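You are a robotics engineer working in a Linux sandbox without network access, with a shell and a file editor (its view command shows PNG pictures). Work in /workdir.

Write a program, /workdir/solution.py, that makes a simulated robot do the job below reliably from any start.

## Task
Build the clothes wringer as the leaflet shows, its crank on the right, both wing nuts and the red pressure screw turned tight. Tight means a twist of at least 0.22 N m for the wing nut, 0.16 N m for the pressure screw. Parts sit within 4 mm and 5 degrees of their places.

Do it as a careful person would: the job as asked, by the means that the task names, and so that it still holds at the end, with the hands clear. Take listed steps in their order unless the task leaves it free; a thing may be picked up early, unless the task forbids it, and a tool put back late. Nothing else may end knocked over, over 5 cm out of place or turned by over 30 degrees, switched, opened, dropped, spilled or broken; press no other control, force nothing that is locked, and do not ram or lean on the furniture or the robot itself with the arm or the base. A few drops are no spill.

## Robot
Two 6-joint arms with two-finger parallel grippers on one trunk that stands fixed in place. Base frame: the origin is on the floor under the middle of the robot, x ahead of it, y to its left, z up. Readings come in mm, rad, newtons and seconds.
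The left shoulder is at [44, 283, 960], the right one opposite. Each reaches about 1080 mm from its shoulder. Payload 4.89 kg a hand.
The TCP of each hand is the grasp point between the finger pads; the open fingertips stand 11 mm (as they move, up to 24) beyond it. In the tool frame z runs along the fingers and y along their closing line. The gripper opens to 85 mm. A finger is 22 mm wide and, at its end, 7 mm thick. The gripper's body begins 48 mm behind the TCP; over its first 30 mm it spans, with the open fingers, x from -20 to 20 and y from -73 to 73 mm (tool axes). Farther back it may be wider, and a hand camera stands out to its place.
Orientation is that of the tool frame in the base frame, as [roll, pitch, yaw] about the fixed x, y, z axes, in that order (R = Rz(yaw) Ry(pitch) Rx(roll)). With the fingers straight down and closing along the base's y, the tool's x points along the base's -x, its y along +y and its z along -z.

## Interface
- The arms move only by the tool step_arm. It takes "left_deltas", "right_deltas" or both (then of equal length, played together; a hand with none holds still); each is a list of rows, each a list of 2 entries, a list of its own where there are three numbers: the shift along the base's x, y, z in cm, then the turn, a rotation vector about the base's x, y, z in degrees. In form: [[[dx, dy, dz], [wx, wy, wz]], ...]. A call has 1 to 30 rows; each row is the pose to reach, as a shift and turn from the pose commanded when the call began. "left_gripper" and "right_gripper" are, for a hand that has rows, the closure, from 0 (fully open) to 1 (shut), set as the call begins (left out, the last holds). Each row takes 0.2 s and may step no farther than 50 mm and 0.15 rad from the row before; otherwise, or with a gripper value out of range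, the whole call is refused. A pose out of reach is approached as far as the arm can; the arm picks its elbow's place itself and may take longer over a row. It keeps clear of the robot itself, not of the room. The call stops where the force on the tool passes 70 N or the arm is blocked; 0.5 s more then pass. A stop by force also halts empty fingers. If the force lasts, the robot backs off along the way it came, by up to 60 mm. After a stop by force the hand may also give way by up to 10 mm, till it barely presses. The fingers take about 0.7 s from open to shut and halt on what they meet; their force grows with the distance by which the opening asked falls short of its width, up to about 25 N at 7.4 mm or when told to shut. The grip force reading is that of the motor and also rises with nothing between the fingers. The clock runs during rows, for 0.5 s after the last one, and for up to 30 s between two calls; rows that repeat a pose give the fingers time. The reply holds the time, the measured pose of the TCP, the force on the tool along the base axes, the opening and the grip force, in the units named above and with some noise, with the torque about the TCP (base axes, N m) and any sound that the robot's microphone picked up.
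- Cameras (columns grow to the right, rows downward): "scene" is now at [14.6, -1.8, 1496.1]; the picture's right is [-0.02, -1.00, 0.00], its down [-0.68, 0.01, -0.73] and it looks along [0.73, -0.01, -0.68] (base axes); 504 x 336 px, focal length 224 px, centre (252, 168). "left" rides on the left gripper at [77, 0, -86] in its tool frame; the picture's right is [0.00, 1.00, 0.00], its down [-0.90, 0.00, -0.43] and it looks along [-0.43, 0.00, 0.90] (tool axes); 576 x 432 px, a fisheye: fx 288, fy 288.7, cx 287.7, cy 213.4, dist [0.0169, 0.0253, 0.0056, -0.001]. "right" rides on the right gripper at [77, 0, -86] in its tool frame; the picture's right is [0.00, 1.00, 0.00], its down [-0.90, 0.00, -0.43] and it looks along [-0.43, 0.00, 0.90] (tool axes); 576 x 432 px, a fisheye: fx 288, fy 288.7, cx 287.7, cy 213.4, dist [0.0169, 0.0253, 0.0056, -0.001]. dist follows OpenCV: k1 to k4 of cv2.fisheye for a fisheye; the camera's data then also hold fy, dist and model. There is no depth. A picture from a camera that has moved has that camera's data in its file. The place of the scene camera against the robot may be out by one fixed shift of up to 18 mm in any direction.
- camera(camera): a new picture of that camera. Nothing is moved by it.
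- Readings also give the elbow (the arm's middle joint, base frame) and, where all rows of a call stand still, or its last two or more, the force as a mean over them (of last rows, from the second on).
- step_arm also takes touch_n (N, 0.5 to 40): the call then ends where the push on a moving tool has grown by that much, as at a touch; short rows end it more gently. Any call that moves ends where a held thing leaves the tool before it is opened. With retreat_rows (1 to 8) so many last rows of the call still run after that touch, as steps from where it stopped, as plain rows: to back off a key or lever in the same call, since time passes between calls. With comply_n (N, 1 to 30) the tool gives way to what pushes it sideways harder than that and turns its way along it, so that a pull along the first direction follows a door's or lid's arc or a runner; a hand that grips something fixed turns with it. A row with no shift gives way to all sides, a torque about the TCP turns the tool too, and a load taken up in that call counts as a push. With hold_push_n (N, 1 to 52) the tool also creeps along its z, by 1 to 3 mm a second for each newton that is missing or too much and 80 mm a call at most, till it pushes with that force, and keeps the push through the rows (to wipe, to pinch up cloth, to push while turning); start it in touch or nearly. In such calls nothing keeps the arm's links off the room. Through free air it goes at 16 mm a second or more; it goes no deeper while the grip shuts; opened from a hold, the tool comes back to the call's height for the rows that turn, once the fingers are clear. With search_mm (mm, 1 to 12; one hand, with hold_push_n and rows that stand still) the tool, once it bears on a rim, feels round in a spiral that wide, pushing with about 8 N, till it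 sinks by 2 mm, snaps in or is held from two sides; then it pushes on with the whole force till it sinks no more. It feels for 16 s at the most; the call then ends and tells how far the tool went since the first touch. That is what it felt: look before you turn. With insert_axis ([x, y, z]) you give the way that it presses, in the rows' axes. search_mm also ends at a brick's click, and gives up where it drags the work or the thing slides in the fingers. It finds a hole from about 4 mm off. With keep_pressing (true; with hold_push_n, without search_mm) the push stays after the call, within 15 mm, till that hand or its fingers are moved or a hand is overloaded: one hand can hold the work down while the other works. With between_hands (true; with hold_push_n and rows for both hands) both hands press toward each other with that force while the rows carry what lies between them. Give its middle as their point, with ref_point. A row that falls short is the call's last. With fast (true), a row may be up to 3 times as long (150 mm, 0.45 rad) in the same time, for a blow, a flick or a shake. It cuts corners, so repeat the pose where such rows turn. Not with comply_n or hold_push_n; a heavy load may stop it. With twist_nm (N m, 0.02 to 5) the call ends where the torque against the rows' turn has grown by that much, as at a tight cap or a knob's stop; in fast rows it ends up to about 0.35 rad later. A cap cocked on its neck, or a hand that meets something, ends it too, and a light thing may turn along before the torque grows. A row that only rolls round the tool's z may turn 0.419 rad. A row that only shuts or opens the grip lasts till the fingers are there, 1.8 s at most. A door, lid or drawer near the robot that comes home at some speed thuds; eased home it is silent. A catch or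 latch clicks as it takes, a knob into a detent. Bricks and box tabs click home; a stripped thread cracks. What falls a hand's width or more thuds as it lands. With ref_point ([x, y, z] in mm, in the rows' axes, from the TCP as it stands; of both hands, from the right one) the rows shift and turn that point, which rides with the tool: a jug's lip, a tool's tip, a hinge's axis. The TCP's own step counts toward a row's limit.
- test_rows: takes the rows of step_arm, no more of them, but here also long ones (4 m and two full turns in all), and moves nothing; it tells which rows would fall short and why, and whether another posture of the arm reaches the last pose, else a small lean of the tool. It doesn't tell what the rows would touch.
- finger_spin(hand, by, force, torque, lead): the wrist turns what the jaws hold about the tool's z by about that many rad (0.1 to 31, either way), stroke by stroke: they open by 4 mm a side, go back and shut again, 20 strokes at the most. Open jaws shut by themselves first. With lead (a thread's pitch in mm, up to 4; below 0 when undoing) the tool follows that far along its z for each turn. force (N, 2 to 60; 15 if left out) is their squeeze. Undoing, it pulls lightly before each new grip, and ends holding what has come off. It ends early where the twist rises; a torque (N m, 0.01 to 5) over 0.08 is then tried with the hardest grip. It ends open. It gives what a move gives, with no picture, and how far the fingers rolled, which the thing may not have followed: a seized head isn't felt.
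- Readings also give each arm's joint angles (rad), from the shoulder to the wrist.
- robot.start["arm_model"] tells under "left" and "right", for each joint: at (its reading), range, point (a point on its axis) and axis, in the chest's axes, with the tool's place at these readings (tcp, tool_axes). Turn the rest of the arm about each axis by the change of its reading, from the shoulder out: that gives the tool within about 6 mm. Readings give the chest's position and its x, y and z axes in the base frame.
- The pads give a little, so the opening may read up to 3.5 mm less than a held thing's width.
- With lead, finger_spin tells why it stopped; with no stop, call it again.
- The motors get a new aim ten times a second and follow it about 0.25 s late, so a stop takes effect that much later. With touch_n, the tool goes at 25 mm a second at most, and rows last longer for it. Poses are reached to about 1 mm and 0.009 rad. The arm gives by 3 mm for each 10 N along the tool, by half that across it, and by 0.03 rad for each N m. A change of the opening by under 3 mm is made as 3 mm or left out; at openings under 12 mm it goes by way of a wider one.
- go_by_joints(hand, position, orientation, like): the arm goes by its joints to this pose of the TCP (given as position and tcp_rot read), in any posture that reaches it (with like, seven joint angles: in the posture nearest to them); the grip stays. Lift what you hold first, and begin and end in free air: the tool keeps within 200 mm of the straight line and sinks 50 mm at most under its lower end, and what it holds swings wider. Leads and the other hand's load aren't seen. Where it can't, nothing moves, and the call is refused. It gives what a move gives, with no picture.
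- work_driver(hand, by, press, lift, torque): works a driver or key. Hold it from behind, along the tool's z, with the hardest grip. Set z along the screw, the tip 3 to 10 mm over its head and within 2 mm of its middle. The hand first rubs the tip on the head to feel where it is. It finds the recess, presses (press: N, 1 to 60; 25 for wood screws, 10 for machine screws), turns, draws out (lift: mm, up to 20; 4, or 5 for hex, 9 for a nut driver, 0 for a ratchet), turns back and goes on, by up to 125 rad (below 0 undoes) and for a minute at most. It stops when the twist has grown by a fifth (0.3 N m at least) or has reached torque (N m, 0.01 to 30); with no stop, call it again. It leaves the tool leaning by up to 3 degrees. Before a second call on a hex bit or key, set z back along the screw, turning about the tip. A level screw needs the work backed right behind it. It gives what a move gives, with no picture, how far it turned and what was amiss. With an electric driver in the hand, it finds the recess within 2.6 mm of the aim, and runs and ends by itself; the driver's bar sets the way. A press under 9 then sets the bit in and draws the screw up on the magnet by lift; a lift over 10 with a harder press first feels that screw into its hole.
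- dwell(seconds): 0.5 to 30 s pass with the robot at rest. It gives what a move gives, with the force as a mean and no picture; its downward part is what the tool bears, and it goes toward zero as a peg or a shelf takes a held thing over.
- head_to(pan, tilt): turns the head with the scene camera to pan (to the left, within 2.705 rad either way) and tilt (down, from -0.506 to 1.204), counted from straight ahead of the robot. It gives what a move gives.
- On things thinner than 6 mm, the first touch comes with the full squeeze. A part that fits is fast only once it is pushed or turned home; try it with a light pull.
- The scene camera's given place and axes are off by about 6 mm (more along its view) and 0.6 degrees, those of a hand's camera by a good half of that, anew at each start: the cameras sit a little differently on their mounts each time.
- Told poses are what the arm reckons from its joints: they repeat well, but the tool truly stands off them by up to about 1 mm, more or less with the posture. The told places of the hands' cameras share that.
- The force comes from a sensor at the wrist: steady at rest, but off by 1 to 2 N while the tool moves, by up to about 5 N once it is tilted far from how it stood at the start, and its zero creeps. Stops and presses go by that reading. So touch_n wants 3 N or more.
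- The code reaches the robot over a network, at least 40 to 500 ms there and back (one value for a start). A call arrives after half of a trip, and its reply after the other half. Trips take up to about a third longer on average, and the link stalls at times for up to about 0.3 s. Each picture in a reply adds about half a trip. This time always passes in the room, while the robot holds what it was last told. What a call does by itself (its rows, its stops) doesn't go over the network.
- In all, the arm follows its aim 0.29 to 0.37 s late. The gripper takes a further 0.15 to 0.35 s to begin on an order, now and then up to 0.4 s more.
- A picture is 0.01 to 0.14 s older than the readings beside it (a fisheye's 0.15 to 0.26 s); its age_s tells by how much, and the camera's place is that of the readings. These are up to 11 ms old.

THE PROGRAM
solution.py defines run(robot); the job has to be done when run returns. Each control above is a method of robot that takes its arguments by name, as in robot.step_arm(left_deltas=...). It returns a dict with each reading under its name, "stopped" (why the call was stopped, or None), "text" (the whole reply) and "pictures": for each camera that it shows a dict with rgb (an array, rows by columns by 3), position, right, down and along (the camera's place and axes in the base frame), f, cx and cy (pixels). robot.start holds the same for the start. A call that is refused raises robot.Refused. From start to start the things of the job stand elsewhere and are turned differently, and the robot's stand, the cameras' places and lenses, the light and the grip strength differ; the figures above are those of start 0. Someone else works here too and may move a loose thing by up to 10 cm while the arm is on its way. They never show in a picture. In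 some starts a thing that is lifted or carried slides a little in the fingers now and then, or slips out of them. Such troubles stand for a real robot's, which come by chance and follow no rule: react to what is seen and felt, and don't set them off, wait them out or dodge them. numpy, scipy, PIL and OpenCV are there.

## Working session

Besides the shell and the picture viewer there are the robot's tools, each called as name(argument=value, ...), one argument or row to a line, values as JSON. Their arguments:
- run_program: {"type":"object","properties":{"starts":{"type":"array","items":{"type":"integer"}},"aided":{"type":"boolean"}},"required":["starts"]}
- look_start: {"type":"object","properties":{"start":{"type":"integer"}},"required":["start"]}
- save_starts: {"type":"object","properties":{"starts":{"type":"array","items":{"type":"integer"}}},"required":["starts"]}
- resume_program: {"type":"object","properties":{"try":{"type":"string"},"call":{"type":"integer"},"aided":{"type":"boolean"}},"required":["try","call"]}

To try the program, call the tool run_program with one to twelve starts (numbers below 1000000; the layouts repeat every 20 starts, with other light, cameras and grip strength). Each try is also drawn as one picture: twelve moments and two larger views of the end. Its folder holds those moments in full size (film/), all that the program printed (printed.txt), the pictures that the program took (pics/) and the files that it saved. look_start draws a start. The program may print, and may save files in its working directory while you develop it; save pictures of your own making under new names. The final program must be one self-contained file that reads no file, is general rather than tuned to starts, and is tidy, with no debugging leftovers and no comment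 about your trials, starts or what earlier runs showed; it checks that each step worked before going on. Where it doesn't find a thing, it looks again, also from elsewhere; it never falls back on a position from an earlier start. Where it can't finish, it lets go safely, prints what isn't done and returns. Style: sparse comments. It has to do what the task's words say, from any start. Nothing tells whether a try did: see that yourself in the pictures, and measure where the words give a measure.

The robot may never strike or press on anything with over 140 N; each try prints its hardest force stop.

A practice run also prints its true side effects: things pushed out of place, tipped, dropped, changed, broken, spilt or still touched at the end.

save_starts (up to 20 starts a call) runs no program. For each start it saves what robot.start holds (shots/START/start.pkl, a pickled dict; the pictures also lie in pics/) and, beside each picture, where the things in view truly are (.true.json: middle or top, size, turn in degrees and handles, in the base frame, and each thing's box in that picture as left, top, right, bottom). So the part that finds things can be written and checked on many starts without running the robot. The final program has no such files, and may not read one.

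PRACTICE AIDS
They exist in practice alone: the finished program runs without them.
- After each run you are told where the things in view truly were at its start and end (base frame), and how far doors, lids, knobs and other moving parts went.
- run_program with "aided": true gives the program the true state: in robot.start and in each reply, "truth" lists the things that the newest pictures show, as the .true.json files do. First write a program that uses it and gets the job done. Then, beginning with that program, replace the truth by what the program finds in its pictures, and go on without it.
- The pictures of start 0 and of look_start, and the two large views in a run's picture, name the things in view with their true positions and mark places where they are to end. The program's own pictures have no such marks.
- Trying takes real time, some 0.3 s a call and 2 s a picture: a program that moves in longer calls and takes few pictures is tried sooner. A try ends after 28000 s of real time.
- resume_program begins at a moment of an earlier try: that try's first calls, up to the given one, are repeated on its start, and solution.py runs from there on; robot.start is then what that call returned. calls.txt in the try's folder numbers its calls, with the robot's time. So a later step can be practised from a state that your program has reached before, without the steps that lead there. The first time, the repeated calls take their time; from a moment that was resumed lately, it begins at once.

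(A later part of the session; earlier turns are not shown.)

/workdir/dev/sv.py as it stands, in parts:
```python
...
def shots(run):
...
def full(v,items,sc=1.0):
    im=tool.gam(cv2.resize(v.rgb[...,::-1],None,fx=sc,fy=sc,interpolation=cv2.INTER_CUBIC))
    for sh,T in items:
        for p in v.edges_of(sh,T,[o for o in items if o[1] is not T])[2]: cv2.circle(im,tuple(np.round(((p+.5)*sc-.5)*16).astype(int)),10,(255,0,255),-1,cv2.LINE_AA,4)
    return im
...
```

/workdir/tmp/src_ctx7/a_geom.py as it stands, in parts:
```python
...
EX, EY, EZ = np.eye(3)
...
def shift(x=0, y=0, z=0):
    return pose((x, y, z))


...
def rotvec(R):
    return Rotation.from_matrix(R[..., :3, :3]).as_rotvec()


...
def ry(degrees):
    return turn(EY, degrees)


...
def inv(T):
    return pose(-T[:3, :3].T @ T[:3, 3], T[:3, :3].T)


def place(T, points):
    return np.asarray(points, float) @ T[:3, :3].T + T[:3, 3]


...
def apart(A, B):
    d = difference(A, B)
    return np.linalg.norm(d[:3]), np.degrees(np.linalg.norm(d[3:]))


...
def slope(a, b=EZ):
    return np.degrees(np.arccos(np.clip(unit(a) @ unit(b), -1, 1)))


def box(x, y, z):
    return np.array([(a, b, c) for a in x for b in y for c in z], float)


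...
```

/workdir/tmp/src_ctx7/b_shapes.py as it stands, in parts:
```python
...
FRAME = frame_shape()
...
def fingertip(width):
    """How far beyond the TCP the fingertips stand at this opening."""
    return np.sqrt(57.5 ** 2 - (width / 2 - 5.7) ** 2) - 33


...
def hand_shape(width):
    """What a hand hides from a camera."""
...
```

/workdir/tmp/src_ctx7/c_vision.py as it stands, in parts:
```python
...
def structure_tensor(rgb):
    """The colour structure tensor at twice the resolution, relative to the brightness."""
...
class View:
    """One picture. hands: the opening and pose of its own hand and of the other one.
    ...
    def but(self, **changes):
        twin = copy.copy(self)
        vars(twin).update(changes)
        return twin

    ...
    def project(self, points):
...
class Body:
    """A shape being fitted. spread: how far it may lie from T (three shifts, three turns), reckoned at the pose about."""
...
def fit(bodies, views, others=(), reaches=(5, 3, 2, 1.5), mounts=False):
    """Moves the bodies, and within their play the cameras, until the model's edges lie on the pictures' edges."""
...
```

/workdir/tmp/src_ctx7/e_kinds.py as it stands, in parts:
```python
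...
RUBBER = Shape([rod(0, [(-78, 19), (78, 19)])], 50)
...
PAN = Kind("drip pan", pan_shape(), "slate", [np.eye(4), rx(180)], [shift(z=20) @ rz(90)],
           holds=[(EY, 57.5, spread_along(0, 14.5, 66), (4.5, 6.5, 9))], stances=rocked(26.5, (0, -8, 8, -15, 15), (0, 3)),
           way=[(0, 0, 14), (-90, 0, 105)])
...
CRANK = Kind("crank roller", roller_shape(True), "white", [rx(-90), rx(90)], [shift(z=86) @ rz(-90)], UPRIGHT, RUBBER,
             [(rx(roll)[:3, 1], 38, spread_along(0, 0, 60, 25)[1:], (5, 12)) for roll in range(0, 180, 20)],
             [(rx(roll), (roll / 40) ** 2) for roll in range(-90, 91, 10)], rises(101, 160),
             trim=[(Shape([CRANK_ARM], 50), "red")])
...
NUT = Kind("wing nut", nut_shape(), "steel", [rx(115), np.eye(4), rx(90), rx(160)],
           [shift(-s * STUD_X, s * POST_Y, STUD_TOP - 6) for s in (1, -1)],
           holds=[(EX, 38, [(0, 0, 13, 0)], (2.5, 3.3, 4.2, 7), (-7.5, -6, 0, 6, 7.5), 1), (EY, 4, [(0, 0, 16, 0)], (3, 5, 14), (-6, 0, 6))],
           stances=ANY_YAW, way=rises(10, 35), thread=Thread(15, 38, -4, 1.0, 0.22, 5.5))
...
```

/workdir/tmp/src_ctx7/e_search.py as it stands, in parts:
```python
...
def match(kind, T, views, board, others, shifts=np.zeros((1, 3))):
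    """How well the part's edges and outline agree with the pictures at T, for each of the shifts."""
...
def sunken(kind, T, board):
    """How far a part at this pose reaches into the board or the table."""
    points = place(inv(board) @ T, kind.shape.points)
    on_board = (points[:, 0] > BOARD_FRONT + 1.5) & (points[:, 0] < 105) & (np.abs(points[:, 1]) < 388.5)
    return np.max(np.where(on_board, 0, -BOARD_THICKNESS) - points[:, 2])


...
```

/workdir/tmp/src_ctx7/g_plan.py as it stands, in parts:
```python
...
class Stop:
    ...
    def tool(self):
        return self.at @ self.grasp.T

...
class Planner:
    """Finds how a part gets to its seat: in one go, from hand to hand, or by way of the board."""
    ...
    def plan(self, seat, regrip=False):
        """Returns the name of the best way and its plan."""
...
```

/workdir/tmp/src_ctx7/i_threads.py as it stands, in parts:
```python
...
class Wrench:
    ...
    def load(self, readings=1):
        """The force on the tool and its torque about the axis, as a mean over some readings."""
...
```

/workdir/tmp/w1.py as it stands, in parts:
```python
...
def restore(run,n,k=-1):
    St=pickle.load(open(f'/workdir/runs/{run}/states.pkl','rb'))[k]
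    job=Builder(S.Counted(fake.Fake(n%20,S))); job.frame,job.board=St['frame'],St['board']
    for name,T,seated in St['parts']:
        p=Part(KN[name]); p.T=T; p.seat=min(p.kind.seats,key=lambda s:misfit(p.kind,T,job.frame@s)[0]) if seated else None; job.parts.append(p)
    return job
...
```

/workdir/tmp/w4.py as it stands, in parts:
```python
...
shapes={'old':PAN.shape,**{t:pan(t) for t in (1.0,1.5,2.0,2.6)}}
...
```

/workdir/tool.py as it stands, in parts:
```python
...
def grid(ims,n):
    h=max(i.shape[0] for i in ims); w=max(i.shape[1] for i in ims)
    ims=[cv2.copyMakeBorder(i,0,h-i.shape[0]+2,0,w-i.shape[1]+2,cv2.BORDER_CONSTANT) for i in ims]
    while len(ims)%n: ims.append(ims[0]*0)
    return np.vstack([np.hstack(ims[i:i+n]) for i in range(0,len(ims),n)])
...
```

```bash
cd /workdir && export OMP_NUM_THREADS=1 OPENBLAS_NUM_THREADS=1; cat > tmp/w5.py <<'E'
from w4 import *
import time
def views_of(s):
    vs=[]
    for d in s['views']:
        v=View.__new__(View); vars(v).update(d); v.rgb=cv2.imdecode(d['rgb'],1); v.colours=None; v.tensor=structure_tensor(v.rgb); vs.append(v)
    for v,d in zip(vs,s['views']): v.blockers=[(hand_shape(round(v.width)),d['blockers'][0][1]),(hand_shape(round([u.width for u in vs if u.name!=v.name][0]) if len({u.name for u in vs})>1 else 85),d['blockers'][1][1])]
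    return vs
def remeasure(kind,T0,views,others):
    own=views[0]; pad=own.tool@shift(z=fingertip(own.width)-8)
    def fitted(T):
        b=Body(kind.shape,T,(2,0.5,2,0.03,0.08,0.03),pad); fit([b],[v.but(play=(0.15,0.0005) if v.name==own.name else (1,0.002)) for v in views],others,(4,3,2,1.5)); return b
    first=fitted(T0); across,tried=np.linspace(-10,10,11),[]; shifts=box(across,[0],across)@pad[:3,:3].T
    for degrees in np.arange(-30,31,2.5):
        T=pad@ry(degrees)@inv(pad)@T0; sc=match(kind,T,views,None,others,shifts)-0.004*np.linalg.norm(shifts,axis=1)-abs(degrees)/500; tried.append((sc.max(),shift(*shifts[sc.argmax()])@T))
    return [first]+[fitted(T) for _,T in sorted(tried,key=lambda t:-t[0])[:2]]
if __name__=='__main__':
  for n,ks in ((50,(6,7,10,11)),(41,None),(42,None),(45,None),(48,None),(51,None)):
    run=f'023_start{n}'; S=pickle.load(open(f'/workdir/runs/{run}/shots.pkl','rb'))
    for k in ks or [k for k,s in enumerate(S) if s['bodies'][0][0]=='drip pan' and len(s['views'])>1][:2]:
        vs=views_of(S[k]); T0=S[k]['bodies'][0][1]; others=[(FRAME,T) for nm,T in S[k]['bodies'][1:]]; line=''
        for name in ('old',1.5):
            PAN.shape=PAN.painted=shapes[name]; t=time.time()
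            line+=' | '+' '.join('%.2f(%.1f %.1f)'%(b.support,b.T[2,3]-T0[2,3],apart(b.T,T0)[1]) for b in remeasure(PAN,T0,vs,others))+' %.0fs'%(time.time()-t)
        print(n,k,line)
E
cd tmp; python3 w5.py
```

```text
50 6  | 0.60(-0.1 0.1) 0.60(-0.1 0.1) 0.56(0.6 0.1) 0s | 0.44(1.0 0.1) 0.44(1.0 0.1) 0.26(2.5 2.9) 0s
50 7  | 0.35(-0.3 0.1) 0.41(-0.1 1.0) 0.38(0.4 3.3) 0s | 0.28(-0.7 0.9) 0.30(-0.2 0.6) 0.29(-0.7 3.3) 0s
50 10  | 0.61(-0.1 0.1) 0.61(-0.1 0.1) 0.44(-0.1 2.4) 0s | 0.26(-0.2 1.0) 0.38(4.3 0.4) 0.33(1.7 2.8) 0s
50 11  | 0.49(0.1 0.5) 0.49(0.1 0.5) 0.44(-0.7 4.0) 0s | 0.37(-1.6 0.2) 0.52(5.8 0.6) 0.34(1.1 3.9) 0s
41 2  | 0.78(-0.1 0.2) 0.77(-0.0 0.3) 0.78(1.7 0.3) 0s | 0.58(1.4 0.1) 0.59(1.5 0.4) 0.60(1.5 0.3) 0s
41 3  | 0.63(0.2 0.1) 0.63(0.2 0.1) 0.63(0.3 0.1) 0s | 0.49(1.4 0.1) 0.49(1.4 0.1) 0.49(1.4 0.1) 0s
42 2  | 0.67(0.1 0.1) 0.67(0.2 0.1) 0.70(0.6 1.2) 0s | 0.57(1.6 0.9) 0.58(1.8 1.1) 0.40(4.4 2.6) 0s
42 3  | 0.61(-0.0 0.0) 0.61(-0.0 0.0) 0.62(0.1 0.0) 0s | 0.49(-1.0 0.2) 0.49(-1.0 0.2) 0.50(1.2 0.2) 0s
45 2  | 0.65(-0.1 0.1) 0.65(-0.1 0.1) 0.62(-6.6 3.4) 0s | 0.39(0.2 0.5) 0.39(0.2 0.5) 0.42(3.3 6.4) 0s
45 3  | 0.69(-1.0 0.2) 0.69(-1.0 0.2) 0.57(-0.7 1.0) 0s | 0.42(0.8 0.1) 0.42(0.8 0.1) 0.33(1.3 2.4) 0s
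48 2  | 0.66(0.0 0.1) 0.62(1.5 0.2) 0.42(-2.0 2.2) 0s | 0.52(1.2 0.2) 0.52(1.2 0.2) 0.52(1.2 0.2) 0s
48 3  | 0.58(-0.1 0.1) 0.58(-0.1 0.1) 0.57(-0.0 0.2) 0s | 0.44(-0.8 0.3) 0.44(-0.8 0.3) 0.45(0.9 0.4) 0s
51 2  | 0.76(-0.1 0.2) 0.76(-0.1 0.2) 0.76(0.0 0.1) 0s | 0.60(1.3 0.8) 0.60(1.4 0.9) 0.60(1.2 0.6) 0s
51 3  | 0.60(0.0 0.0) 0.60(0.0 0.0) 0.58(-0.0 0.0) 0s | 0.47(1.2 0.3) 0.47(1.2 0.3) 0.47(1.3 0.3) 0s
```

```bash
cd /workdir && export OMP_NUM_THREADS=1 OPENBLAS_NUM_THREADS=1; cat > tmp/w6.py <<'E'
from w5 import *
run='023_start50'; S=pickle.load(open(f'/workdir/runs/{run}/shots.pkl','rb')); ims=[]
PAN.shape=PAN.painted=shapes[1.5]
for k in (6,10):
    vs=views_of(S[k]); T0=S[k]['bodies'][0][1]; F=S[k]['bodies'][1][1]; others=[(FRAME,F)]
    best=max(remeasure(PAN,T0,vs,others),key=lambda b:b.support); print(np.round(place(inv(F),T0[:3,3]),1),np.round(place(inv(F),best.T[:3,3]),1),np.round(inv(vs[0].tool)@T0,2)[:3,3])
    for v in vs:
        im=full(v,[(PAN.shape,best.T)],1.8); p=v.project(place(best.T,PAN.shape.corners))*1.8; c=np.clip(np.median(p,0),(260,260),(1036-260,777-260)).astype(int); ims.append(im[c[1]-260:c[1]+260,c[0]-260:c[0]+260] if v is vs[1] else cv2.resize(im[:,130:907],(520,520)))
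cv2.imwrite('/workdir/tmp/a.png',tool.grid(ims,2))
E
cd tmp; python3 w6.py
```

```text
[-91.2  -1.1 116.4] [-92.   -1.  117.4] [23.3  -0.33 39.86]
[-92.5   0.6 129.4] [-93.    8.  133.6] [ 0.88  0.63 38.85]
```

View /workdir/tmp/a.png

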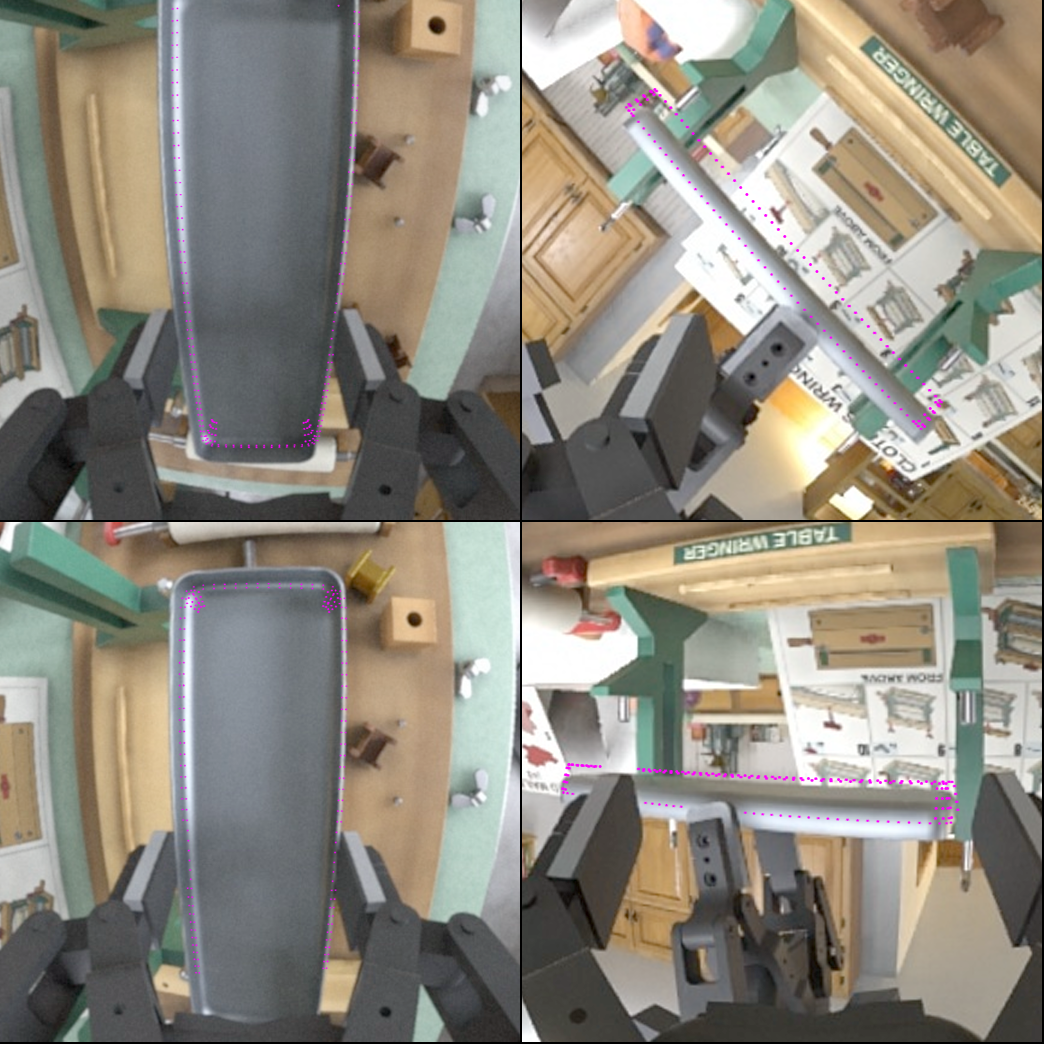

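```bash
cd /workdir && export OMP_NUM_THREADS=1 OPENBLAS_NUM_THREADS=1; cat > tmp/w7.py <<'E'
from w5 import *
def remeasure(kind,T0,views,others,board,new):
    own=views[0]; pad=own.tool@shift(z=fingertip(own.width)-8)
    def fitted(T):
        b=Body(kind.shape,T,(2,0.5,2,0.03,0.08,0.03),pad); fit([b],[v.but(play=(0.15,0.0005) if v.name==own.name else (1,0.002)) for v in views],others,(4,3,2,1.5)); return b
    first=fitted(T0)
    if first.support>0.6 and not new: return first
    across,tried=np.linspace(-10,10,11),[]; shifts=box(across,[0],across)@pad[:3,:3].T
    for degrees in np.arange(-30,31,2.5 if kind.long else 6):
        T=pad@ry(degrees)@inv(pad)@T0; sc=match(kind,T,views,board if new else None,others,shifts)-(0.012 if new else 0.004)*np.linalg.norm(shifts,axis=1)-abs(degrees)/500; tried.append((sc.max(),shift(*shifts[sc.argmax()])@T))
    bs=[first]+[fitted(T) for _,T in sorted(tried,key=lambda t:-t[0])[:2]]
    def merit(b):
        mm,dg=apart(b.T@inv(T0)@pad,pad)
        return b.support+match(kind,b.T,views,board,others)[0]-0.02*mm-dg/200 if new else b.support+0.04*(b is first)
    return max(bs,key=merit)
rng=np.random.default_rng(0); res={}
for n in (50,41,42,45,48,51,57):
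    run=f'023_start{n}'; S=pickle.load(open(f'/workdir/runs/{run}/shots.pkl','rb')); St=pickle.load(open(f'/workdir/runs/{run}/states.pkl','rb')); board=St[0]['board']; step=0
    for l in open(f'/workdir/runs/{run}/log.txt'):
        if '=== step' in l: step=int(l.split()[4])
        if ' measure ' not in l: continue
        k=int(l.split('#')[1].split()[0]); s=S[k]; kind=KN[s['bodies'][0][0]]; T0=s['bodies'][0][1]
        if n==50 and k not in (6,9,10): continue
        vs=views_of(s); own=vs[0]; pad=own.tool@shift(z=fingertip(own.width)-8)
        if n==50: T0=own.tool@shift(*-np.array((2,0.8,12.1) if k==6 else (5.3,0.7,10.1)))@inv(own.tool)@T0
        others=[(FRAME,St[step]['frame'])]+[(KN[nm].shape,T) for nm,T,seated in St[step]['parts'] if seated]
        for sh in (('old',1.5) if kind is PAN else ('-',)):
          if kind is PAN: PAN.shape=PAN.painted=shapes[sh]
          for trial in range(2):
            a=rng.uniform(0,6.3); T1=pad@shift(4*np.cos(a),0,4*np.sin(a))@ry(rng.choice((-8,8)))@inv(pad)@T0 if trial else T0
            for new in (0,1):
                b=remeasure(kind,T1,vs,others,board,new); d=np.linalg.norm(place(b.T,kind.shape.corners)-place(T0,kind.shape.corners),axis=1).max() if kind.painted is not RUBBER else np.linalg.norm(place(b.T,[(-99,0,0),(99,0,0)])-place(T0,[(-99,0,0),(99,0,0)]),axis=1).max()
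                res.setdefault((kind.name,sh,len(vs)>1),{}).setdefault((trial,new),[]).append(d)
                if n==50: print(k,sh,trial,new,'%.1f'%d,end=' | ')
print()
for key,r in sorted(res.items(),key=str): print(*key,len(r[0,0]),*['%s: %.1f/%d'%(k,np.median(v),(np.array(v)>4).sum()) for k,v in r.items()])
E
cd tmp; time python3 w7.py
```

```text
6 old 0 0 3.8 | 6 old 0 1 3.8 | 6 old 1 0 3.8 | 6 old 1 1 3.8 | 6 1.5 0 0 4.8 | 6 1.5 0 1 4.8 | 6 1.5 1 0 3.5 | 6 1.5 1 1 5.3 | 9 old 0 0 12.5 | 9 old 0 1 4.7 | 9 old 1 0 12.4 | 9 old 1 1 4.7 | 9 1.5 0 0 2.3 | 9 1.5 0 1 4.4 | 9 1.5 1 0 4.9 | 9 1.5 1 1 4.4 | 10 old 0 0 4.7 | 10 old 0 1 5.5 | 10 old 1 0 5.5 | 10 old 1 1 5.5 | 10 1.5 0 0 1.7 | 10 1.5 0 1 3.3 | 10 1.5 1 0 4.3 | 10 1.5 1 1 8.9 | 
brass bearing - False 14 (0, 0): 0.4/0 (0, 1): 0.3/0 (1, 0): 0.9/0 (1, 1): 0.9/0
brass bearing - True 24 (0, 0): 0.4/0 (0, 1): 0.3/0 (1, 0): 0.5/0 (1, 1): 0.5/0
crank roller - False 6 (0, 0): 0.2/0 (0, 1): 0.3/0 (1, 0): 2.4/2 (1, 1): 1.7/1
crank roller - True 12 (0, 0): 0.2/0 (0, 1): 0.2/0 (1, 0): 0.4/0 (1, 1): 0.3/0
drip pan old False 7 (0, 0): 0.4/1 (0, 1): 2.7/2 (1, 0): 4.4/5 (1, 1): 2.1/2
drip pan old True 17 (0, 0): 0.4/1 (0, 1): 0.4/1 (1, 0): 0.4/1 (1, 1): 0.5/1
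drip pan 1.5 False 7 (0, 0): 4.6/4 (0, 1): 3.4/3 (1, 0): 4.9/6 (1, 1): 5.5/5
drip pan 1.5 True 17 (0, 0): 1.6/1 (0, 1): 1.8/2 (1, 0): 2.4/3 (1, 1): 1.9/2
feed board - False 4 (0, 0): 1.6/0 (0, 1): 1.6/0 (1, 0): 3.9/1 (1, 1): 3.4/1
feed board - True 26 (0, 0): 0.6/0 (0, 1): 0.8/0 (1, 0): 1.2/3 (1, 1): 1.1/3
leaf spring - False 6 (0, 0): 0.3/0 (0, 1): 0.3/0 (1, 0): 1.0/0 (1, 1): 0.4/0
leaf spring - True 12 (0, 0): 0.4/0 (0, 1): 0.4/1 (1, 0): 0.6/1 (1, 1): 0.4/1
plain roller - False 6 (0, 0): 0.1/0 (0, 1): 0.1/0 (1, 0): 1.2/0 (1, 1): 0.5/0
plain roller - True 12 (0, 0): 0.1/0 (0, 1): 0.2/0 (1, 0): 0.2/0 (1, 1): 0.3/0
pressure screw - False 5 (0, 0): 0.3/0 (0, 1): 0.3/0 (1, 0): 3.2/1 (1, 1): 2.4/1
pressure screw - True 17 (0, 0): 0.4/0 (0, 1): 0.4/0 (1, 0): 0.6/2 (1, 1): 0.7/2
top bar - False 6 (0, 0): 0.2/0 (0, 1): 0.2/1 (1, 0): 0.4/2 (1, 1): 0.4/1
top bar - True 17 (0, 0): 0.4/0 (0, 1): 0.3/0 (1, 0): 0.5/1 (1, 1): 0.5/1
wing nut - False 24 (0, 0): 0.5/0 (0, 1): 0.6/0 (1, 0): 2.0/3 (1, 1): 2.1/4
wing nut - True 18 (0, 0): 0.2/0 (0, 1): 0.2/0 (1, 0): 0.4/0 (1, 1): 0.3/0
wooden bearing - False 13 (0, 0): 0.6/0 (0, 1): 0.6/0 (1, 0): 1.1/0 (1, 1): 0.8/0
wooden bearing - True 32 (0, 0): 0.5/0 (0, 1): 0.5/0 (1, 0): 0.7/0 (1, 1): 0.9/0
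real	5m48.558s
user	5m42.441s
sys	0m3.409s
```

```bash
cd /workdir && lg(){ awk -v a=$2 -v b=$3 '$1>=a && $1<=b' runs/023_start$1/log.txt | sed -e 's/-0\.0/0/g' -e 's/^\([0-9]*\) [0-9]*s/\1/' -e 's/ 0\.0/ 0/g' | grep -v " frame 0\|loads" | cut -c1-${4:-112}; echo; }; lg 42 559 790 | grep -v "leg\|descend" | awk '$2!="measure"' | tail -42; lg 48 78 165 | head -40
```

```text
625 plan wing nut aside (1.1 right 0)
627 pregrasp 0.50 157.16 (-0.6 -0.1 -0.7 0.3 -0.4 -0.5) #59
633 grip 12.40 12.29 (-1.2 -0.1 -0.7)
644 close wing nut 1.07 (2.8 1.4) (-109.2 -157.8 7.3) 91.16
644 plan wing nut aside (1.1 left 0)
647 pregrasp 0.49 142.27 (1.0 -1.2 -0.8 0.2 0 0.2) #61
653 grip 12.10 12.27 (0.6 0.8 0)
665 close wing nut 1.12 (1.5 3.1) (-108.7 -157.1 7.1) 92.27
665 plan wing nut aside (1.1 right 0)
667 pregrasp 0.48 163.92 (-0.5 0.1 -0.7 -0.4 -0.2 -0.8) #63
673 grip 12.40 12.26 (-0.8 -0.1 -0.6)
684 close wing nut 1.04 (2.1 1.9) (-108.7 -157.5 7.4) 92.72
684 plan wing nut aside (1.0 right 0)
686 pregrasp 0.46 163.92 (-0.3 0.4 -0.3 -0.1 0.3 0.4) #65
692 grip 12.40 12.30 (-1.0 0.3 -0.1)
702 close wing nut 1.08 (2.2 2.4) (-108.8 -157.5 7.3) 91.65
702 plan wing nut aside (1.1 right 0)
704 pregrasp 0.50 163.03 (-0.5 0.2 -0.2 -0.5 -0.3 -0.4) #67
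710 grip 12.40 12.25 (-0.8 0 -0.1)
721 close wing nut 1.04 (1.6 2.4) (-108.3 -158.3 6.9) 92.41
721 plan wing nut aside (1.0 left 0)
724 pregrasp 0.46 163.03 (-0.4 -0.5 0 -0.6 -0.2 -0.6) #69
730 grip 12.40 12.29 (1.0 1.3 0.1)
741 close wing nut 0.97 (3.7 10.1) (-108.7 -157.0 7.1) 88.13
741 plan wing nut seat (3.0 left 8.6)
744 pregrasp 0.43 149.42 (0 -0.9 0.2 0.3 -0.8 -2.3) #71
750 grip 23.90 38 (0.2 3.4 6.0)
751 setback the fingers missed the part T751:(-14 110 210)/52.0 751:(-104 -167 6)/6.0
757 close wing nut 0.73 (4.9 19.1) (-104.4 -156.9 6.1) 86.26
759 close wing nut 0.80 (4.2 23.9) (-104.9 -157.1 6.9) 85.18
761 close wing nut 0.80 (4.2 23.9) (-104.9 -157.1 6.9) 85.18
761 plan wing nut seat (2.3 left 8.5)
764 pregrasp 0.35 150.44 (-0.4 -0.3 0 -0.4 0.2 0) #72
769 grip 24.50 38 (-0.1 -0.1 7.1)
770 setback the fingers missed the part T770:(-105 -169 6)/7.0
776 close wing nut 0.84 (1.3 6.0) (-106.0 -158.3 6.1) 90.69
778 close wing nut 0.89 (1.9 5.7) (-106.8 -158.5 6.6) 90.49
780 close wing nut 0.93 (1.9 5.1) (-106.9 -158.4 6.9) 89.84
780 plan wing nut aside (1.0 right 0)
782 pregrasp 0.41 149.13 (0.4 -0.1 -0.5 -0.5 1.2 -0.2) #73
788 grip 13.10 12.92 (-1.3 0.1 0)

80 measure 0.59 280.83 (-7.1 0.3 8.9 -1.9 -5.4 -2.1) (0.5 0.2 0.2) 0.56 208.23 (0.4 -0.1 -0.6 0 0 0) #7
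83 setback the part met something over its seat T83:(-189 119 10)/-44.0 83:(-10 111 222)/-93.0
85 plan wooden bearing seat (0.5 left 42.9)
90 measure 0.55 227.43 (5.7 -0.5 -5.8 1.3 6.3 0.9) (0.5 0.2 0.2) 0.55 214.21 (0.7 -0.2 -0.5 0 0 -0.1) #8
96 measure 0.52 337.96 (0.9 0.7 -1.8 -0.8 -1.4 0) (0.5 0.2 0.2) 0.57 260.47 (0.7 -0.2 0.1 0 0 0) #9
100   leg True (-0.2 0.8 105.0) (-1.5 -0.5 -0.3)
101   leg True (-0.5 0.8 104.1) (0.0 0.1 -0.5)
102   leg True (-0.5 0.8 104.1) (-0.3 -0.2 -0.1)
103   leg True (-0.3 0.6 98.7) (0.5 0.2 0.4)
104   leg True (-0.3 0.7 98.5) (0.1 0.2 0.5)
105   leg True (-0.2 0.8 98.5) (0.9 -0.3 0.3)
105 descend 96.08
110 measure 0.55 334.41 (0.1 -0.1 -0.6 -0.2 0.1 -0.3) (0.5 0.2 0.2) 0.59 253.77 (0.8 -0.3 -0.2 0 0 0) #10
114   leg True (0.0 0.2 106.6) (0.1 0.4 -0.1)
115   leg True (-0.5 0 100.3) (-3.0 0.4 -1.1)
116   leg True (-0.7 0 100.0) (0.6 -0.4 0.7)
117   leg True (-0.7 0 99.8) (0.3 -0.2 1.2)
117 descend 97.54
120 measure 0.56 278.36 (0.2 0.2 -0.2 -0.3 0.2 0) (0.5 0.2 0.2) 0.59 154.97 (0.6 0 -0.1 0 0 -0.1) #11
124   leg True (-0.4 0.6 106.9) (-0.2 0.4 0.3)
125   leg True (-0.6 0.5 106.7) (-0.3 0.5 0.1)
126   leg True (-0.6 1.3 105.9) (-2.6 1.8 -0.8)
127   leg True (-1.3 0.8 99.2) (0.5 0.1 -1.5)
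128   leg True (-1.3 0.8 99.2) (0.1 -0.2 0.2)
129   leg True (-1.2 0.8 99.2) (0.2 -0.3 0.5)
129 descend 97.34
132 measure 0.58 282.71 (0.0 -0.1 -0.1 0 0.2 0.1) (0.5 0.2 0.2) 0.58 156.56 (1.3 0 0 0 0 -0.1) #12
136   leg True (0.0 0 104.3) (0.2 0.1 -0.3)
137   leg True (0.0 -0.2 98.3) (1.0 0.3 -0.3)
138   leg True (-0.1 -0.1 98.0) (0.6 0 0.8)
139   leg True (0.0 0 97.8) (0.4 -0.1 0.6)
139 descend 96.00
142 measure 0.63 279.34 (0.1 0.2 0 -0.1 -0.2 0) (0.5 0.2 0.2) 0.60 156.58 (1.3 0.2 -0.1 0 0 -0.1) #13
146   leg True (-0.1 -0.6 104.7) (-0.5 -0.8 -0.1)
147   leg True (-0.3 -0.5 96.0) (0.4 -0.9 0.3)
148   leg True (-0.3 -0.5 95.8) (0.6 -0.5 0.7)
149   leg True (0.0 -0.6 94.8) (0.1 -1.0 -0.5)
150   leg True (0.0 -0.6 94.5) (0.7 -0.8 0)
151   leg True (-0.1 -0.5 94.5) (0.8 -0.4 0.1)
151 descend 92.81
```

```bash
cd /workdir && export OMP_NUM_THREADS=1; lg(){ awk -v a=$2 -v b=$3 '$1>=a && $1<=b' runs/023_start$1/log.txt | sed -e 's/-0\.0/0/g' -e 's/^\([0-9]*\) [0-9]*s/\1/' -e 's/ 0\.0/ 0/g' | grep -v " frame 0\|loads" | cut -c1-${4:-112}; echo; }; lg 48 55 79; lg 48 158 215 | grep -v leg; lg 42 559 625 | grep -v leg; python3 dev/sv.py 023_start48 5:c 7:c 10:c
```

```text
56   leg True (0.0 0.3 1.9) (-0.3 -0.8 1.3)
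56 descend 0.52
60 confirm 0.77 244.85 (2.4 0.6) (2.1 0.2 -1.2 0 -0.6 0) #4
60 === step 1 wooden bearing
65 close wooden bearing 0.92 (0.3 1.1) (-107.8 97.1 -1.0) 0.75
65 plan wooden bearing seat (1.6 left 44.3)
67 pregrasp 0.57 236.51 (0.1 0.7 -1.3 0.7 -0.2 -0.4) #5
73 grip 25.10 25.20 (0.5 -1.8 -0.9)
75 measure 0.62 154.90 (0.4 -0.1 -1.8 -0.3 3.7 -0.2) (0.4 0.8 0.2) #6
76 plan wooden bearing seat (0.3 left 44.4)

160 descend 104.18
161 setback the part does not go in T161:(1 109 194)/-91.0
164 plan wooden bearing board (2.8 left 49.5)
174 close wooden bearing 0.93 (1.3 1.9) (-132.7 71.2 -1.1) 0.74
174 plan wooden bearing seat (1.5 left 44.3)
176 pregrasp 0.57 236.51 (1.0 0 -1.0 0.1 -0.9 0) #15
182 grip 25.10 25.20 (-0.9 -0.3 1.0)
184 measure 0.71 157.87 (1.2 -0.1 -2.1 0.6 3.4 0) (0.6 0.4 0.2) #16
185 plan wooden bearing seat (0.1 left 44.5)
189 measure 0.58 254.04 (-1.5 -0.3 0.6 -0.2 -0.2 0.6) (0.5 0.2 0.2) 0.50 208.14 (1.9 0.3 0.1 0 0 -0.1) #17
196 measure 0.56 275.28 (0.6 0.3 0.5 -0.8 -0.2 -0.7) (0.5 0.2 0.2) 0.59 162.96 (1.6 0.2 -0.2 0 0 -0.1) #18
211 descend -1.35
215 confirm 0.50 308.38 (1.9 1.2) (-0.1 -0.6 -1.7 0 1.2 -0.1) #19
215 === step 2 wooden bearing

559 wings 0.42 251.13 (0.5 -0.6 -7.9 -0.4 0.4 52.1) #52 T559:(-14 110 210)/52.0 559:(-241 -32 -3)/34.0
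559 === step 10 wing nut
564 close wing nut 0.93 (0.4 1.9) (-246.7 -23.5 -2.9) 90.90
564 plan wing nut aside (1.7 left 0)
567 pregrasp 0.49 142.57 (0.1 -0.8 -0.4 -0.5 -0.3 -0.5) #53
573 grip 9.20 8.96 (-0.1 0.8 0)
575 measure 0.46 64.45 (0.1 0.2 -0.1 -1.1 -0.6 1.1) (0.7 0.4 1.2) #54
585 close wing nut 1.11 (1.1 4.2) (-107.6 -156.6 6.8) 92.57
585 plan wing nut aside (1.1 left 0)
588 pregrasp 0.48 158.18 (-0.7 -0.9 0.3 -0.6 0.1 -1.1) #55
594 grip 12.80 12.40 (0.5 1.1 0.3)
596 measure 0.56 144.67 (-1.0 -0.5 2.9 0.1 -0.3 -1.2) (0.3 0.4 0.8) #56
606 close wing nut 1.05 (4.6 7.4) (-111.0 -159.7 6.0) 90.85
606 plan wing nut aside (1.4 right 0)
608 pregrasp 0.54 141.16 (-0.6 -0.5 -0.4 0.5 0.1 -0.1) #57
614 grip 33.10 31.75 (-1.0 0.5 -0.3)
616 measure 0.51 146.21 (-0.6 0.3 0.1 0 -0.3 0.3) (0.3 0.4 0.7) #58
625 close wing nut 1.06 (1.0 2.2) (-108.8 -156.4 7.2) 91.62
625 plan wing nut aside (1.1 right 0)
```

View /workdir/tmp/a.png

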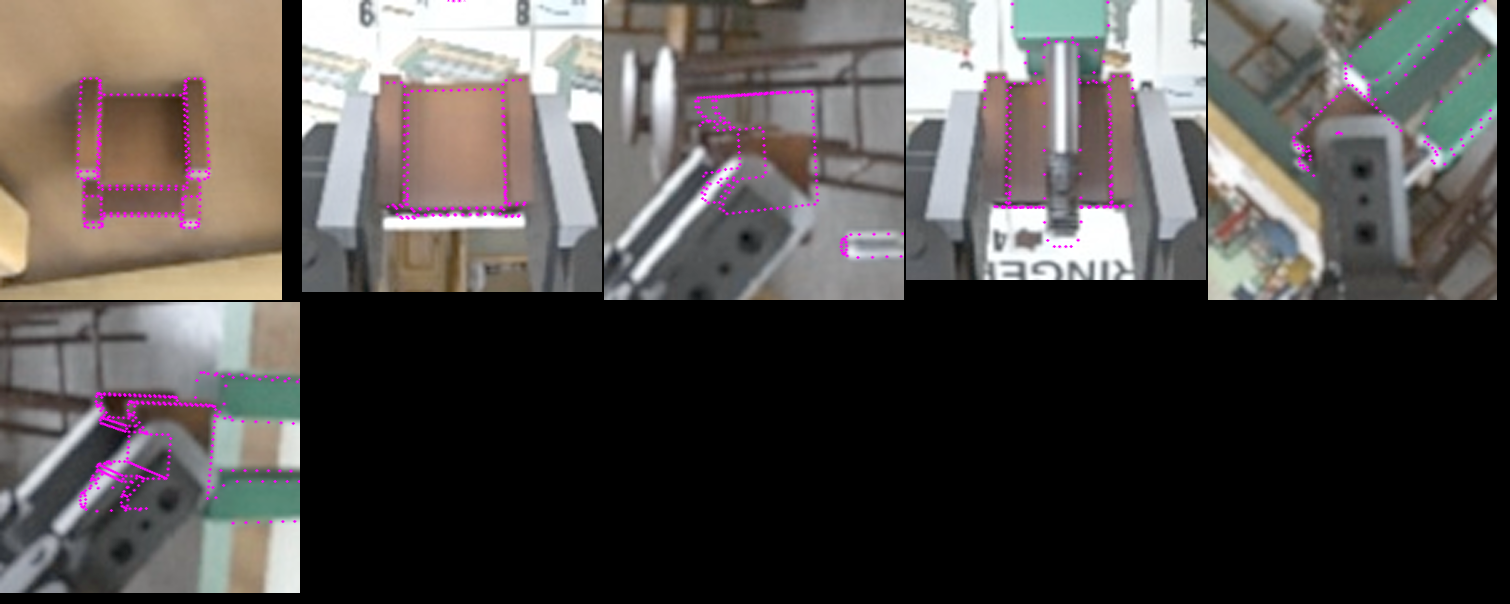

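```bash
cd /workdir && export OMP_NUM_THREADS=1 OPENBLAS_NUM_THREADS=1 && cat > tmp/w8.py <<'E'
from w1 import *
import time
run='023_start42'; job=restore(run,42,10); sh=pickle.load(open(f'/workdir/runs/{run}/shots.pkl','rb'))
p=job.parts[10] if job.parts[9].seated else job.parts[9]
print([ (q.kind.name[:4],np.round(place(inv(job.board),q.middle))) for q in job.parts if not q.seated])
for k in (55,63,67,71,73):
    p.T=sh[k]['bodies'][0][1]; print(k,np.round((inv(job.board)@p.T)[:3],2).tolist(),'sunk %.1f'%sunken(NUT,p.T,job.board))
    p.T=shift(z=np.clip(sunken(NUT,p.T,job.board),0,4))@p.T
    P=Planner(job,p); good=[(s.cost,s) for v in P.starts.values() for s in v if np.isfinite(s.cost)]
    print(len(P.starts),len(good),sorted({(s.grasp.width,round(slope(s.grasp.T[:3,2],-EZ))) for _,s in good}))
    t=time.time(); how,pl=P.plan(NUT.seats[1]); print(how,pl.cost,time.time()-t)
E
cd tmp; python3 w8.py; cd ..; awk '$1>=788 && $1<=916' runs/023_start42/log.txt | grep "close\|plan\|grip" | cut -c1-90; python3 dev/sv.py 023_start42 55:c 63:c 71:c 72:c 73:c
```

```text
[('wing', array([-240.,  -32.,   -3.])), ('pres', array([-115.,  -56.,    6.])), ('feed', array([-106., -393.,   10.]))]
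55 [[0.95, -0.29, -0.1, -108.25], [-0.11, -0.0, -0.99, -157.52], [0.28, 0.96, -0.03, 8.25]] sunk -0.5
761 0 []
aside 0.9686732272379006 4.106104135513306
63 [[0.96, -0.29, 0.04, -109.18], [0.03, -0.04, -1.0, -156.94], [0.29, 0.96, -0.03, 7.14]] sunk 0.7
808 0 []
aside 1.078828255032903 3.811025857925415
67 [[0.96, -0.29, 0.05, -109.31], [0.04, -0.03, -1.0, -157.35], [0.29, 0.96, -0.02, 7.53]] sunk 0.2
808 0 []
aside 1.0690508538859318 3.6895458698272705
71 [[0.99, -0.16, 0.01, -108.69], [0.02, 0.03, -1.0, -157.86], [0.16, 0.99, 0.03, 7.54]] sunk -0.2
772 127 [(38, 30), (38, 45), (38, 60), (38, 75), (38, 90), (38, 105)]
seat 3.2272734211693646 0.27367472648620605
73 [[0.94, 0.3, 0.16, -106.55], [0.15, 0.06, -0.99, -158.51], [-0.3, 0.95, 0.01, 7.0]] sunk 0.5
816 0 []
aside 1.0907729233340324 3.945333480834961
788 1764s grip 13.10 12.92 (-1.3 0.1 0.0)
799 1782s close wing nut 0.96 (4.9 177.1) (-104.5 -160.5 7.4) 92.80
799 1782s plan wing nut aside (1.1 left 0.0)
808 1818s grip 13.10 12.48 (0.6 1.2 0.4)
820 1844s close wing nut 0.96 (1.6 4.8) (-102.0 -159.0 6.3) 90.06
820 1844s plan wing nut aside (1.1 left 0.0)
829 1871s grip 12.80 12.44 (-0.2 1.7 1.5)
841 1896s close wing nut 1.02 (2.4 7.4) (-104.7 -164.5 5.7) 88.89
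841 1896s plan wing nut aside (0.9 left 0.0)
850 1920s grip 13.10 12.56 (0.5 1.1 0.6)
862 1944s close wing nut 1.12 (6.7 163.4) (-109.4 -164.3 9.4) 113.90
862 1944s plan wing nut seat (3.4 left 24.1)
871 1967s grip 38.00 38 (0.9 0.3 0.9)
874 1970s plan wing nut board (2.2 left 22.6)
884 1995s close wing nut 0.99 (1.6 8.6) (-109.8 -156.7 6.7) 88.33
884 1995s plan wing nut seat (3.3 left 15.7)
894 2019s grip 38.00 38 (-5.5 0.5 10.6)
897 2022s plan wing nut seat (0.2 left 20.7)
```

View /workdir/tmp/a.png

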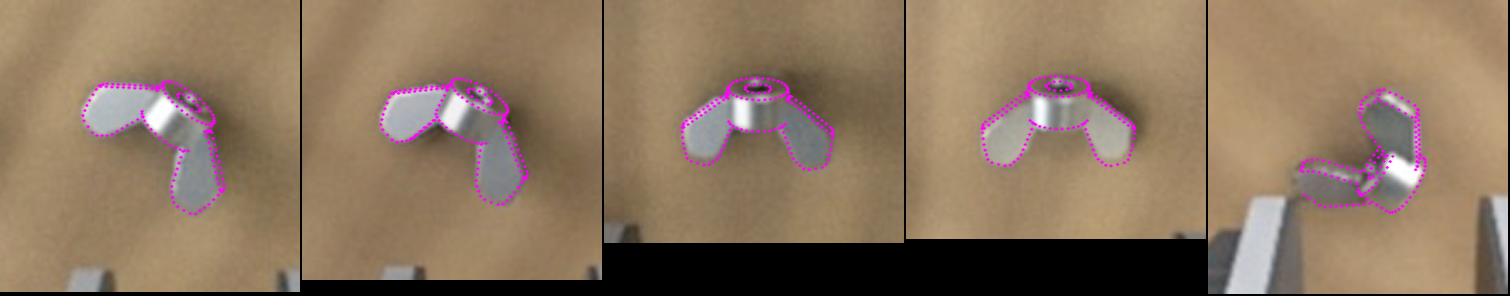

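```bash
cd /workdir && lg(){ awk -v a=$2 -v b=$3 '$1>=a && $1<=b' runs/023_start$1/log.txt | sed -e 's/-0\.0/0/g' -e 's/^\([0-9]*\) [0-9]*s/\1/' -e 's/ 0\.0/ 0/g' -e 's/ ([0-9. ]*) \(0\.[0-9]* \)[0-9.]* (/ \1(/' | grep -v " frame 0\|loads\|  leg" | cut -c1-${4:-100}; echo; }; lg 48 1350 1385; lg 41 1268 1392; lg 48 1574 1720 | grep -v pregrasp
```

```text
1353 close pressure screw 0.96 (2.4 12.0) (-221.3 -120.6 7.9) 90.09
1353 plan pressure screw seat (6.2 right 15.3)
1355 pregrasp 0.45 111.12 (0.2 -0.2 0.2 0.5 -0.3 -0.7) #71
1358 setback the fingers met something T1358:(-213 -96 8)/158.0
1363 close pressure screw 1.03 (0.4 1.8) (-222.0 -120.3 8.0) 90.95
1363 plan pressure screw aside (0.9 left 0)
1366 pregrasp 0.53 137.36 (-0.4 -0.2 -1.0 0.4 1.9 0) #72
1372 grip 54.00 53.58 (0.9 0.6 0.8)
1374 measure 0.62 124.74 (0.4 -0.4 -0.2 0 -1.1 0.8) (0.4 0.2 0.7) #73
1383 close pressure screw 1.15 (0.2 0.6) (-180.3 69.7 8.5) 90.68
1383 plan pressure screw seat (2.9 left 7.5)
1385 pregrasp 0.49 141.29 (0.6 -0.3 -0.6 0.1 -0.4 0.4) #74

1268 close pressure screw 1.14 (2.9 5.2) (-211.1 -125.9 6.5) 87.39
1268 plan pressure screw seat (2.0 right 5.6)
1270 pregrasp 0.52 141.29 (-0.4 -0.8 -0.7 0.9 0.2 -0.3) #69
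1276 grip 49.90 50 (-0.6 -1.0 0.7)
1278 measure 0.65 132.45 (0.6 -1.1 1.1 -0.4 0.3 -0.1) (0.3 0.3 1.0) #70
1279 plan pressure screw seat (0.2 right 5.0)
1283 measure 0.47 251.37 (-0.2 0.9 -0.4 0.2 -0.7 0.3) 0.35 (-0.3 0.7 0.2 0 0 0) #71
1289 frame anew 0.63 (0.3 0.6 -0.7 0 -0.1 0.1)
1293 measure 0.50 236.44 (0.3 0.5 -0.5 -0.1 0.1 -0.1) 0.36 (-0.1 -0.7 -0.5 0 0 0) #72
1299 measure 0.50 309.51 (0.2 -1.0 -0.1 -0.3 0 -0.8) 0.48 (-0.9 -0.4 -0.6 0 0 0) #73
1305 descend 3.52
1310 measure 0.51 333.36 (0.4 -0.2 1.1 0.1 -0.8 0.3) 0.42 (-1.0 -0.8 -0.8 0 0 0) #74
1316 descend 4.33
1319 measure 0.52 230.30 (1.0 0.4 -0.3 -0.1 -0.7 0.6) 0.36 (0.4 -1.2 0.2 0 0 0) #75
1325 descend 21.54
1328 measure 0.48 225.30 (0.4 0.1 -0.2 0 0.6 0.2) 0.29 (0.4 -0.2 1.0 0 0 0) #76
1334 descend 20.07
1337 measure 0.50 230.30 (-0.4 -0.2 0.5 -0.1 -0.3 -0.3) 0.29 (-0.3 0.2 0.9 0 0 0) #77
1343 descend 20.40
1346 measure 0.46 237.99 (-0.1 0.2 0 0.4 -0.4 0) 0.20 (0.5 -0.3 -0.5 0 0 0) #78
1352 descend 21.99
1353 setback the part does not go in T1353:(13 -11 227)/82.0
1356 plan pressure screw seat (0.1 right 89.7)
1361 measure 0.53 246.29 (-0.1 0 0.9 0.2 -0.6 -0.1) 0.55 (-0.9 -0.2 2.0 0 0 0) #79
1367 measure 0.43 342.30 (0.5 0 0.2 0.6 -0.9 0.4) 0.57 (-0.6 -1.1 -0.1 0 0 0) #80
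1374 descend 2.97
1379 measure 0.45 326.82 (0.5 1.1 0 -0.2 0.1 0.9) 0.56 (-0.9 -0.6 1.3 0 0 0) #81
1388 descend -3.96
1392 confirm 0.35 199.95 (0.7 1.6) (0.3 -1.4 0.7 -1.5 -0.5 -2.2) #82
1392 swing 1.55 left 45.00 -337.50 90.00

1574 wings 0.58 196.71 (-0.3 -0.2 -8.0 1.1 -0.4 112.6) #80 T1574:(-1 -0 198)/110.0
1574 === step 12 feed board
1579 close feed board 1.40 (1.1 0.1) (-65.1 -359.1 6.6) 0.51
1579 plan feed board hand (3.2 right 0.5)
1587 grip 46.00 45.40 (-0.7 -0.5 -1.3)
1589 measure 0.46 143.80 (-0.3 0.5 0.1 -0.6 -0.6 -0.3) (0.2 0.3 0.9) #82
1590 plan feed board hand (0.6 right 0.5)
1594 measure 0.55 356.75 (-0.3 0.2 0 -1.9 0.4 -0.1) (0.2 0.2 0.4) #83
1600 grip 23.90 23 (-0.4 0.9 1.5)
1604 measure 0.48 369.90 (-0.2 -0.3 -1.4 0.2 0.5 0) (0.6 0.8 0.3) #84
1606 plan feed board seat (0.1 left 60.8)
1610 measure 0.57 387.98 (-1.4 -0.2 0.4 0.5 -0.6 -0.1) 0.51 (-2.0 -0.3 -0.4 0 0 -0.1) #85
1616 frame anew 0.57 (0.5 0.3 -0.1 0 0 0)
1621 measure 0.60 324.07 (-0.6 -0.3 -0.8 0.1 0.7 0) 0.54 (0.2 -0.2 0 0 0 0) #86
1627 measure 0.51 677.13 (-1.2 0.4 0.1 -0.3 -1.3 0.1) 0.49 (-0.6 -0.5 0.5 0 0 0) #87
1633 descend 17.93
1638 measure 0.53 678.12 (1.4 -0.1 1.6 -0.4 -0.7 0) 0.50 (0.1 -0.5 0.4 0 0 0.1) #88
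1644 descend 16.66
1647 measure 0.58 402.73 (0.3 0.2 -1.3 1.0 0.8 -0.1) 0.51 (-0.1 -0.6 0.4 0 0 0.1) #89
1653 descend 18.07
1656 measure 0.60 439.59 (-0.7 -0.3 -0.4 0.4 0.6 -0.2) 0.52 (0.4 -0.6 -0.1 0 0 0.1) #90
1662 descend 18.81
1665 measure 0.61 441.58 (0.0 -0.3 0.2 0.1 -0.7 0.1) 0.52 (0 -0.3 0.3 0 0 0.1) #91
1671 descend 17.93
1674 measure 0.61 390.79 (-0.3 -0.1 -0.7 0.2 0.2 0.1) 0.53 (0 -0.4 0.2 0 0 0.1) #92
1680 descend 18.02
1681 setback the part does not go in T1681:(-44 3 125)/-91.0 1681:(-62 -0 14)/-90.0
1684 plan feed board seat (0.0 left 63.6)
1689 measure 0.57 276.26 (-0.2 -0.6 1.4 1.2 0 0) 0.54 (0.4 -0.2 -0.3 0 0 0) #93
1695 frame anew 0.57 (0.2 0.1 0 0 0 0)
1700 measure 0.53 275.27 (0.0 -0.3 0.1 0.8 0 0) 0.54 (0.4 -0.3 -0.4 0 0 0) #94
1706 measure 0.56 682.14 (2.2 0.7 1.3 -1.8 0.2 0) 0.52 (0.2 -0.6 -0.1 -0.1 0 0) #95
1713 descend 0.81
1718 confirm 0.58 546.21 (0.7 0.7) (-0.4 0.5 -0.5 0.1 0.6 0.1) #96
```

```bash
cd /workdir && for s in 41 42 45 46 48 51 57 59; do awk '/=== step 3/{f=1} /=== step 4/{f=0} f' runs/023_start$s/log.txt | grep "plan\|confirm" | tail -2 | cut -d' ' -f3- | cut -c1-80 | tr '\n' '|'; echo; done; python3 - <<'E'
import pickle,sys; sys.path[:0]=['/workdir/dev']
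from ds import *
for n in (41,42,45,46,48,51,57,59):
    S=pickle.load(open(f'/workdir/runs/023_start{n}/shots.pkl','rb')); St=pickle.load(open(f'/workdir/runs/023_start{n}/states.pkl','rb'))
    c=[s['bodies'][0][1] for s in S if s['bodies'][0][0]=='crank roller']; seat=St[4]['frame']@CRANK.seats[0]
    print(n,[round(float(np.degrees(rotvec(inv(seat)@T))[0])) for T in c[-3:]],end=' | ')
E
```

```text
plan crank roller seat (0.5 right 8.0)|confirm 0.62 322.87 (1.8 0.1) (-1.0 -0.8 -1.3 -0.1 1.2 0.0) #19|
plan crank roller seat (0.3 left 10.1)|confirm 0.61 339.58 (2.0 0.2) (0.1 -0.2 -2.0 0.1 4.9 0.2) #20|
plan crank roller seat (0.5 right 11.2)|confirm 0.68 287.31 (1.8 0.1) (-0.2 -0.5 -1.7 0.1 1.1 0.1) #21|
plan crank roller seat (0.5 right 9.3)|confirm 0.70 320.75 (1.7 0.1) (-0.9 -0.5 -1.3 0.1 1.2 0.0) #20|
plan crank roller seat (0.5 right 18.1)|confirm 0.52 315.34 (0.6 0.8) (0.1 -0.6 0.1 0.8 2.3 -0.2) #29|
plan crank roller seat (0.5 right 11.9)|confirm 0.64 325.25 (2.1 0.3) (-0.5 -0.2 -2.0 0.3 -0.5 -0.1) #19|
plan crank roller seat (0.5 right 8.1)|confirm 0.73 316.36 (1.6 0.2) (-1.0 -0.4 -1.2 0.1 1.1 0.1) #19|
plan crank roller seat (0.5 right 8.9)|confirm 0.58 316.90 (2.0 0.2) (-1.1 -1.0 -1.4 0.1 0.5 -0.2) #19|
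41 [-20, -21, -1] | 42 [-10, -11, -5] | 45 [-18, -17, -1] | 46 [-19, -20, -1] | 48 [-17, -17, -2] | 51 [-19, -18, 1] | 57 [-21, -21, -1] | 59 [-20, -21, 0] | 
```

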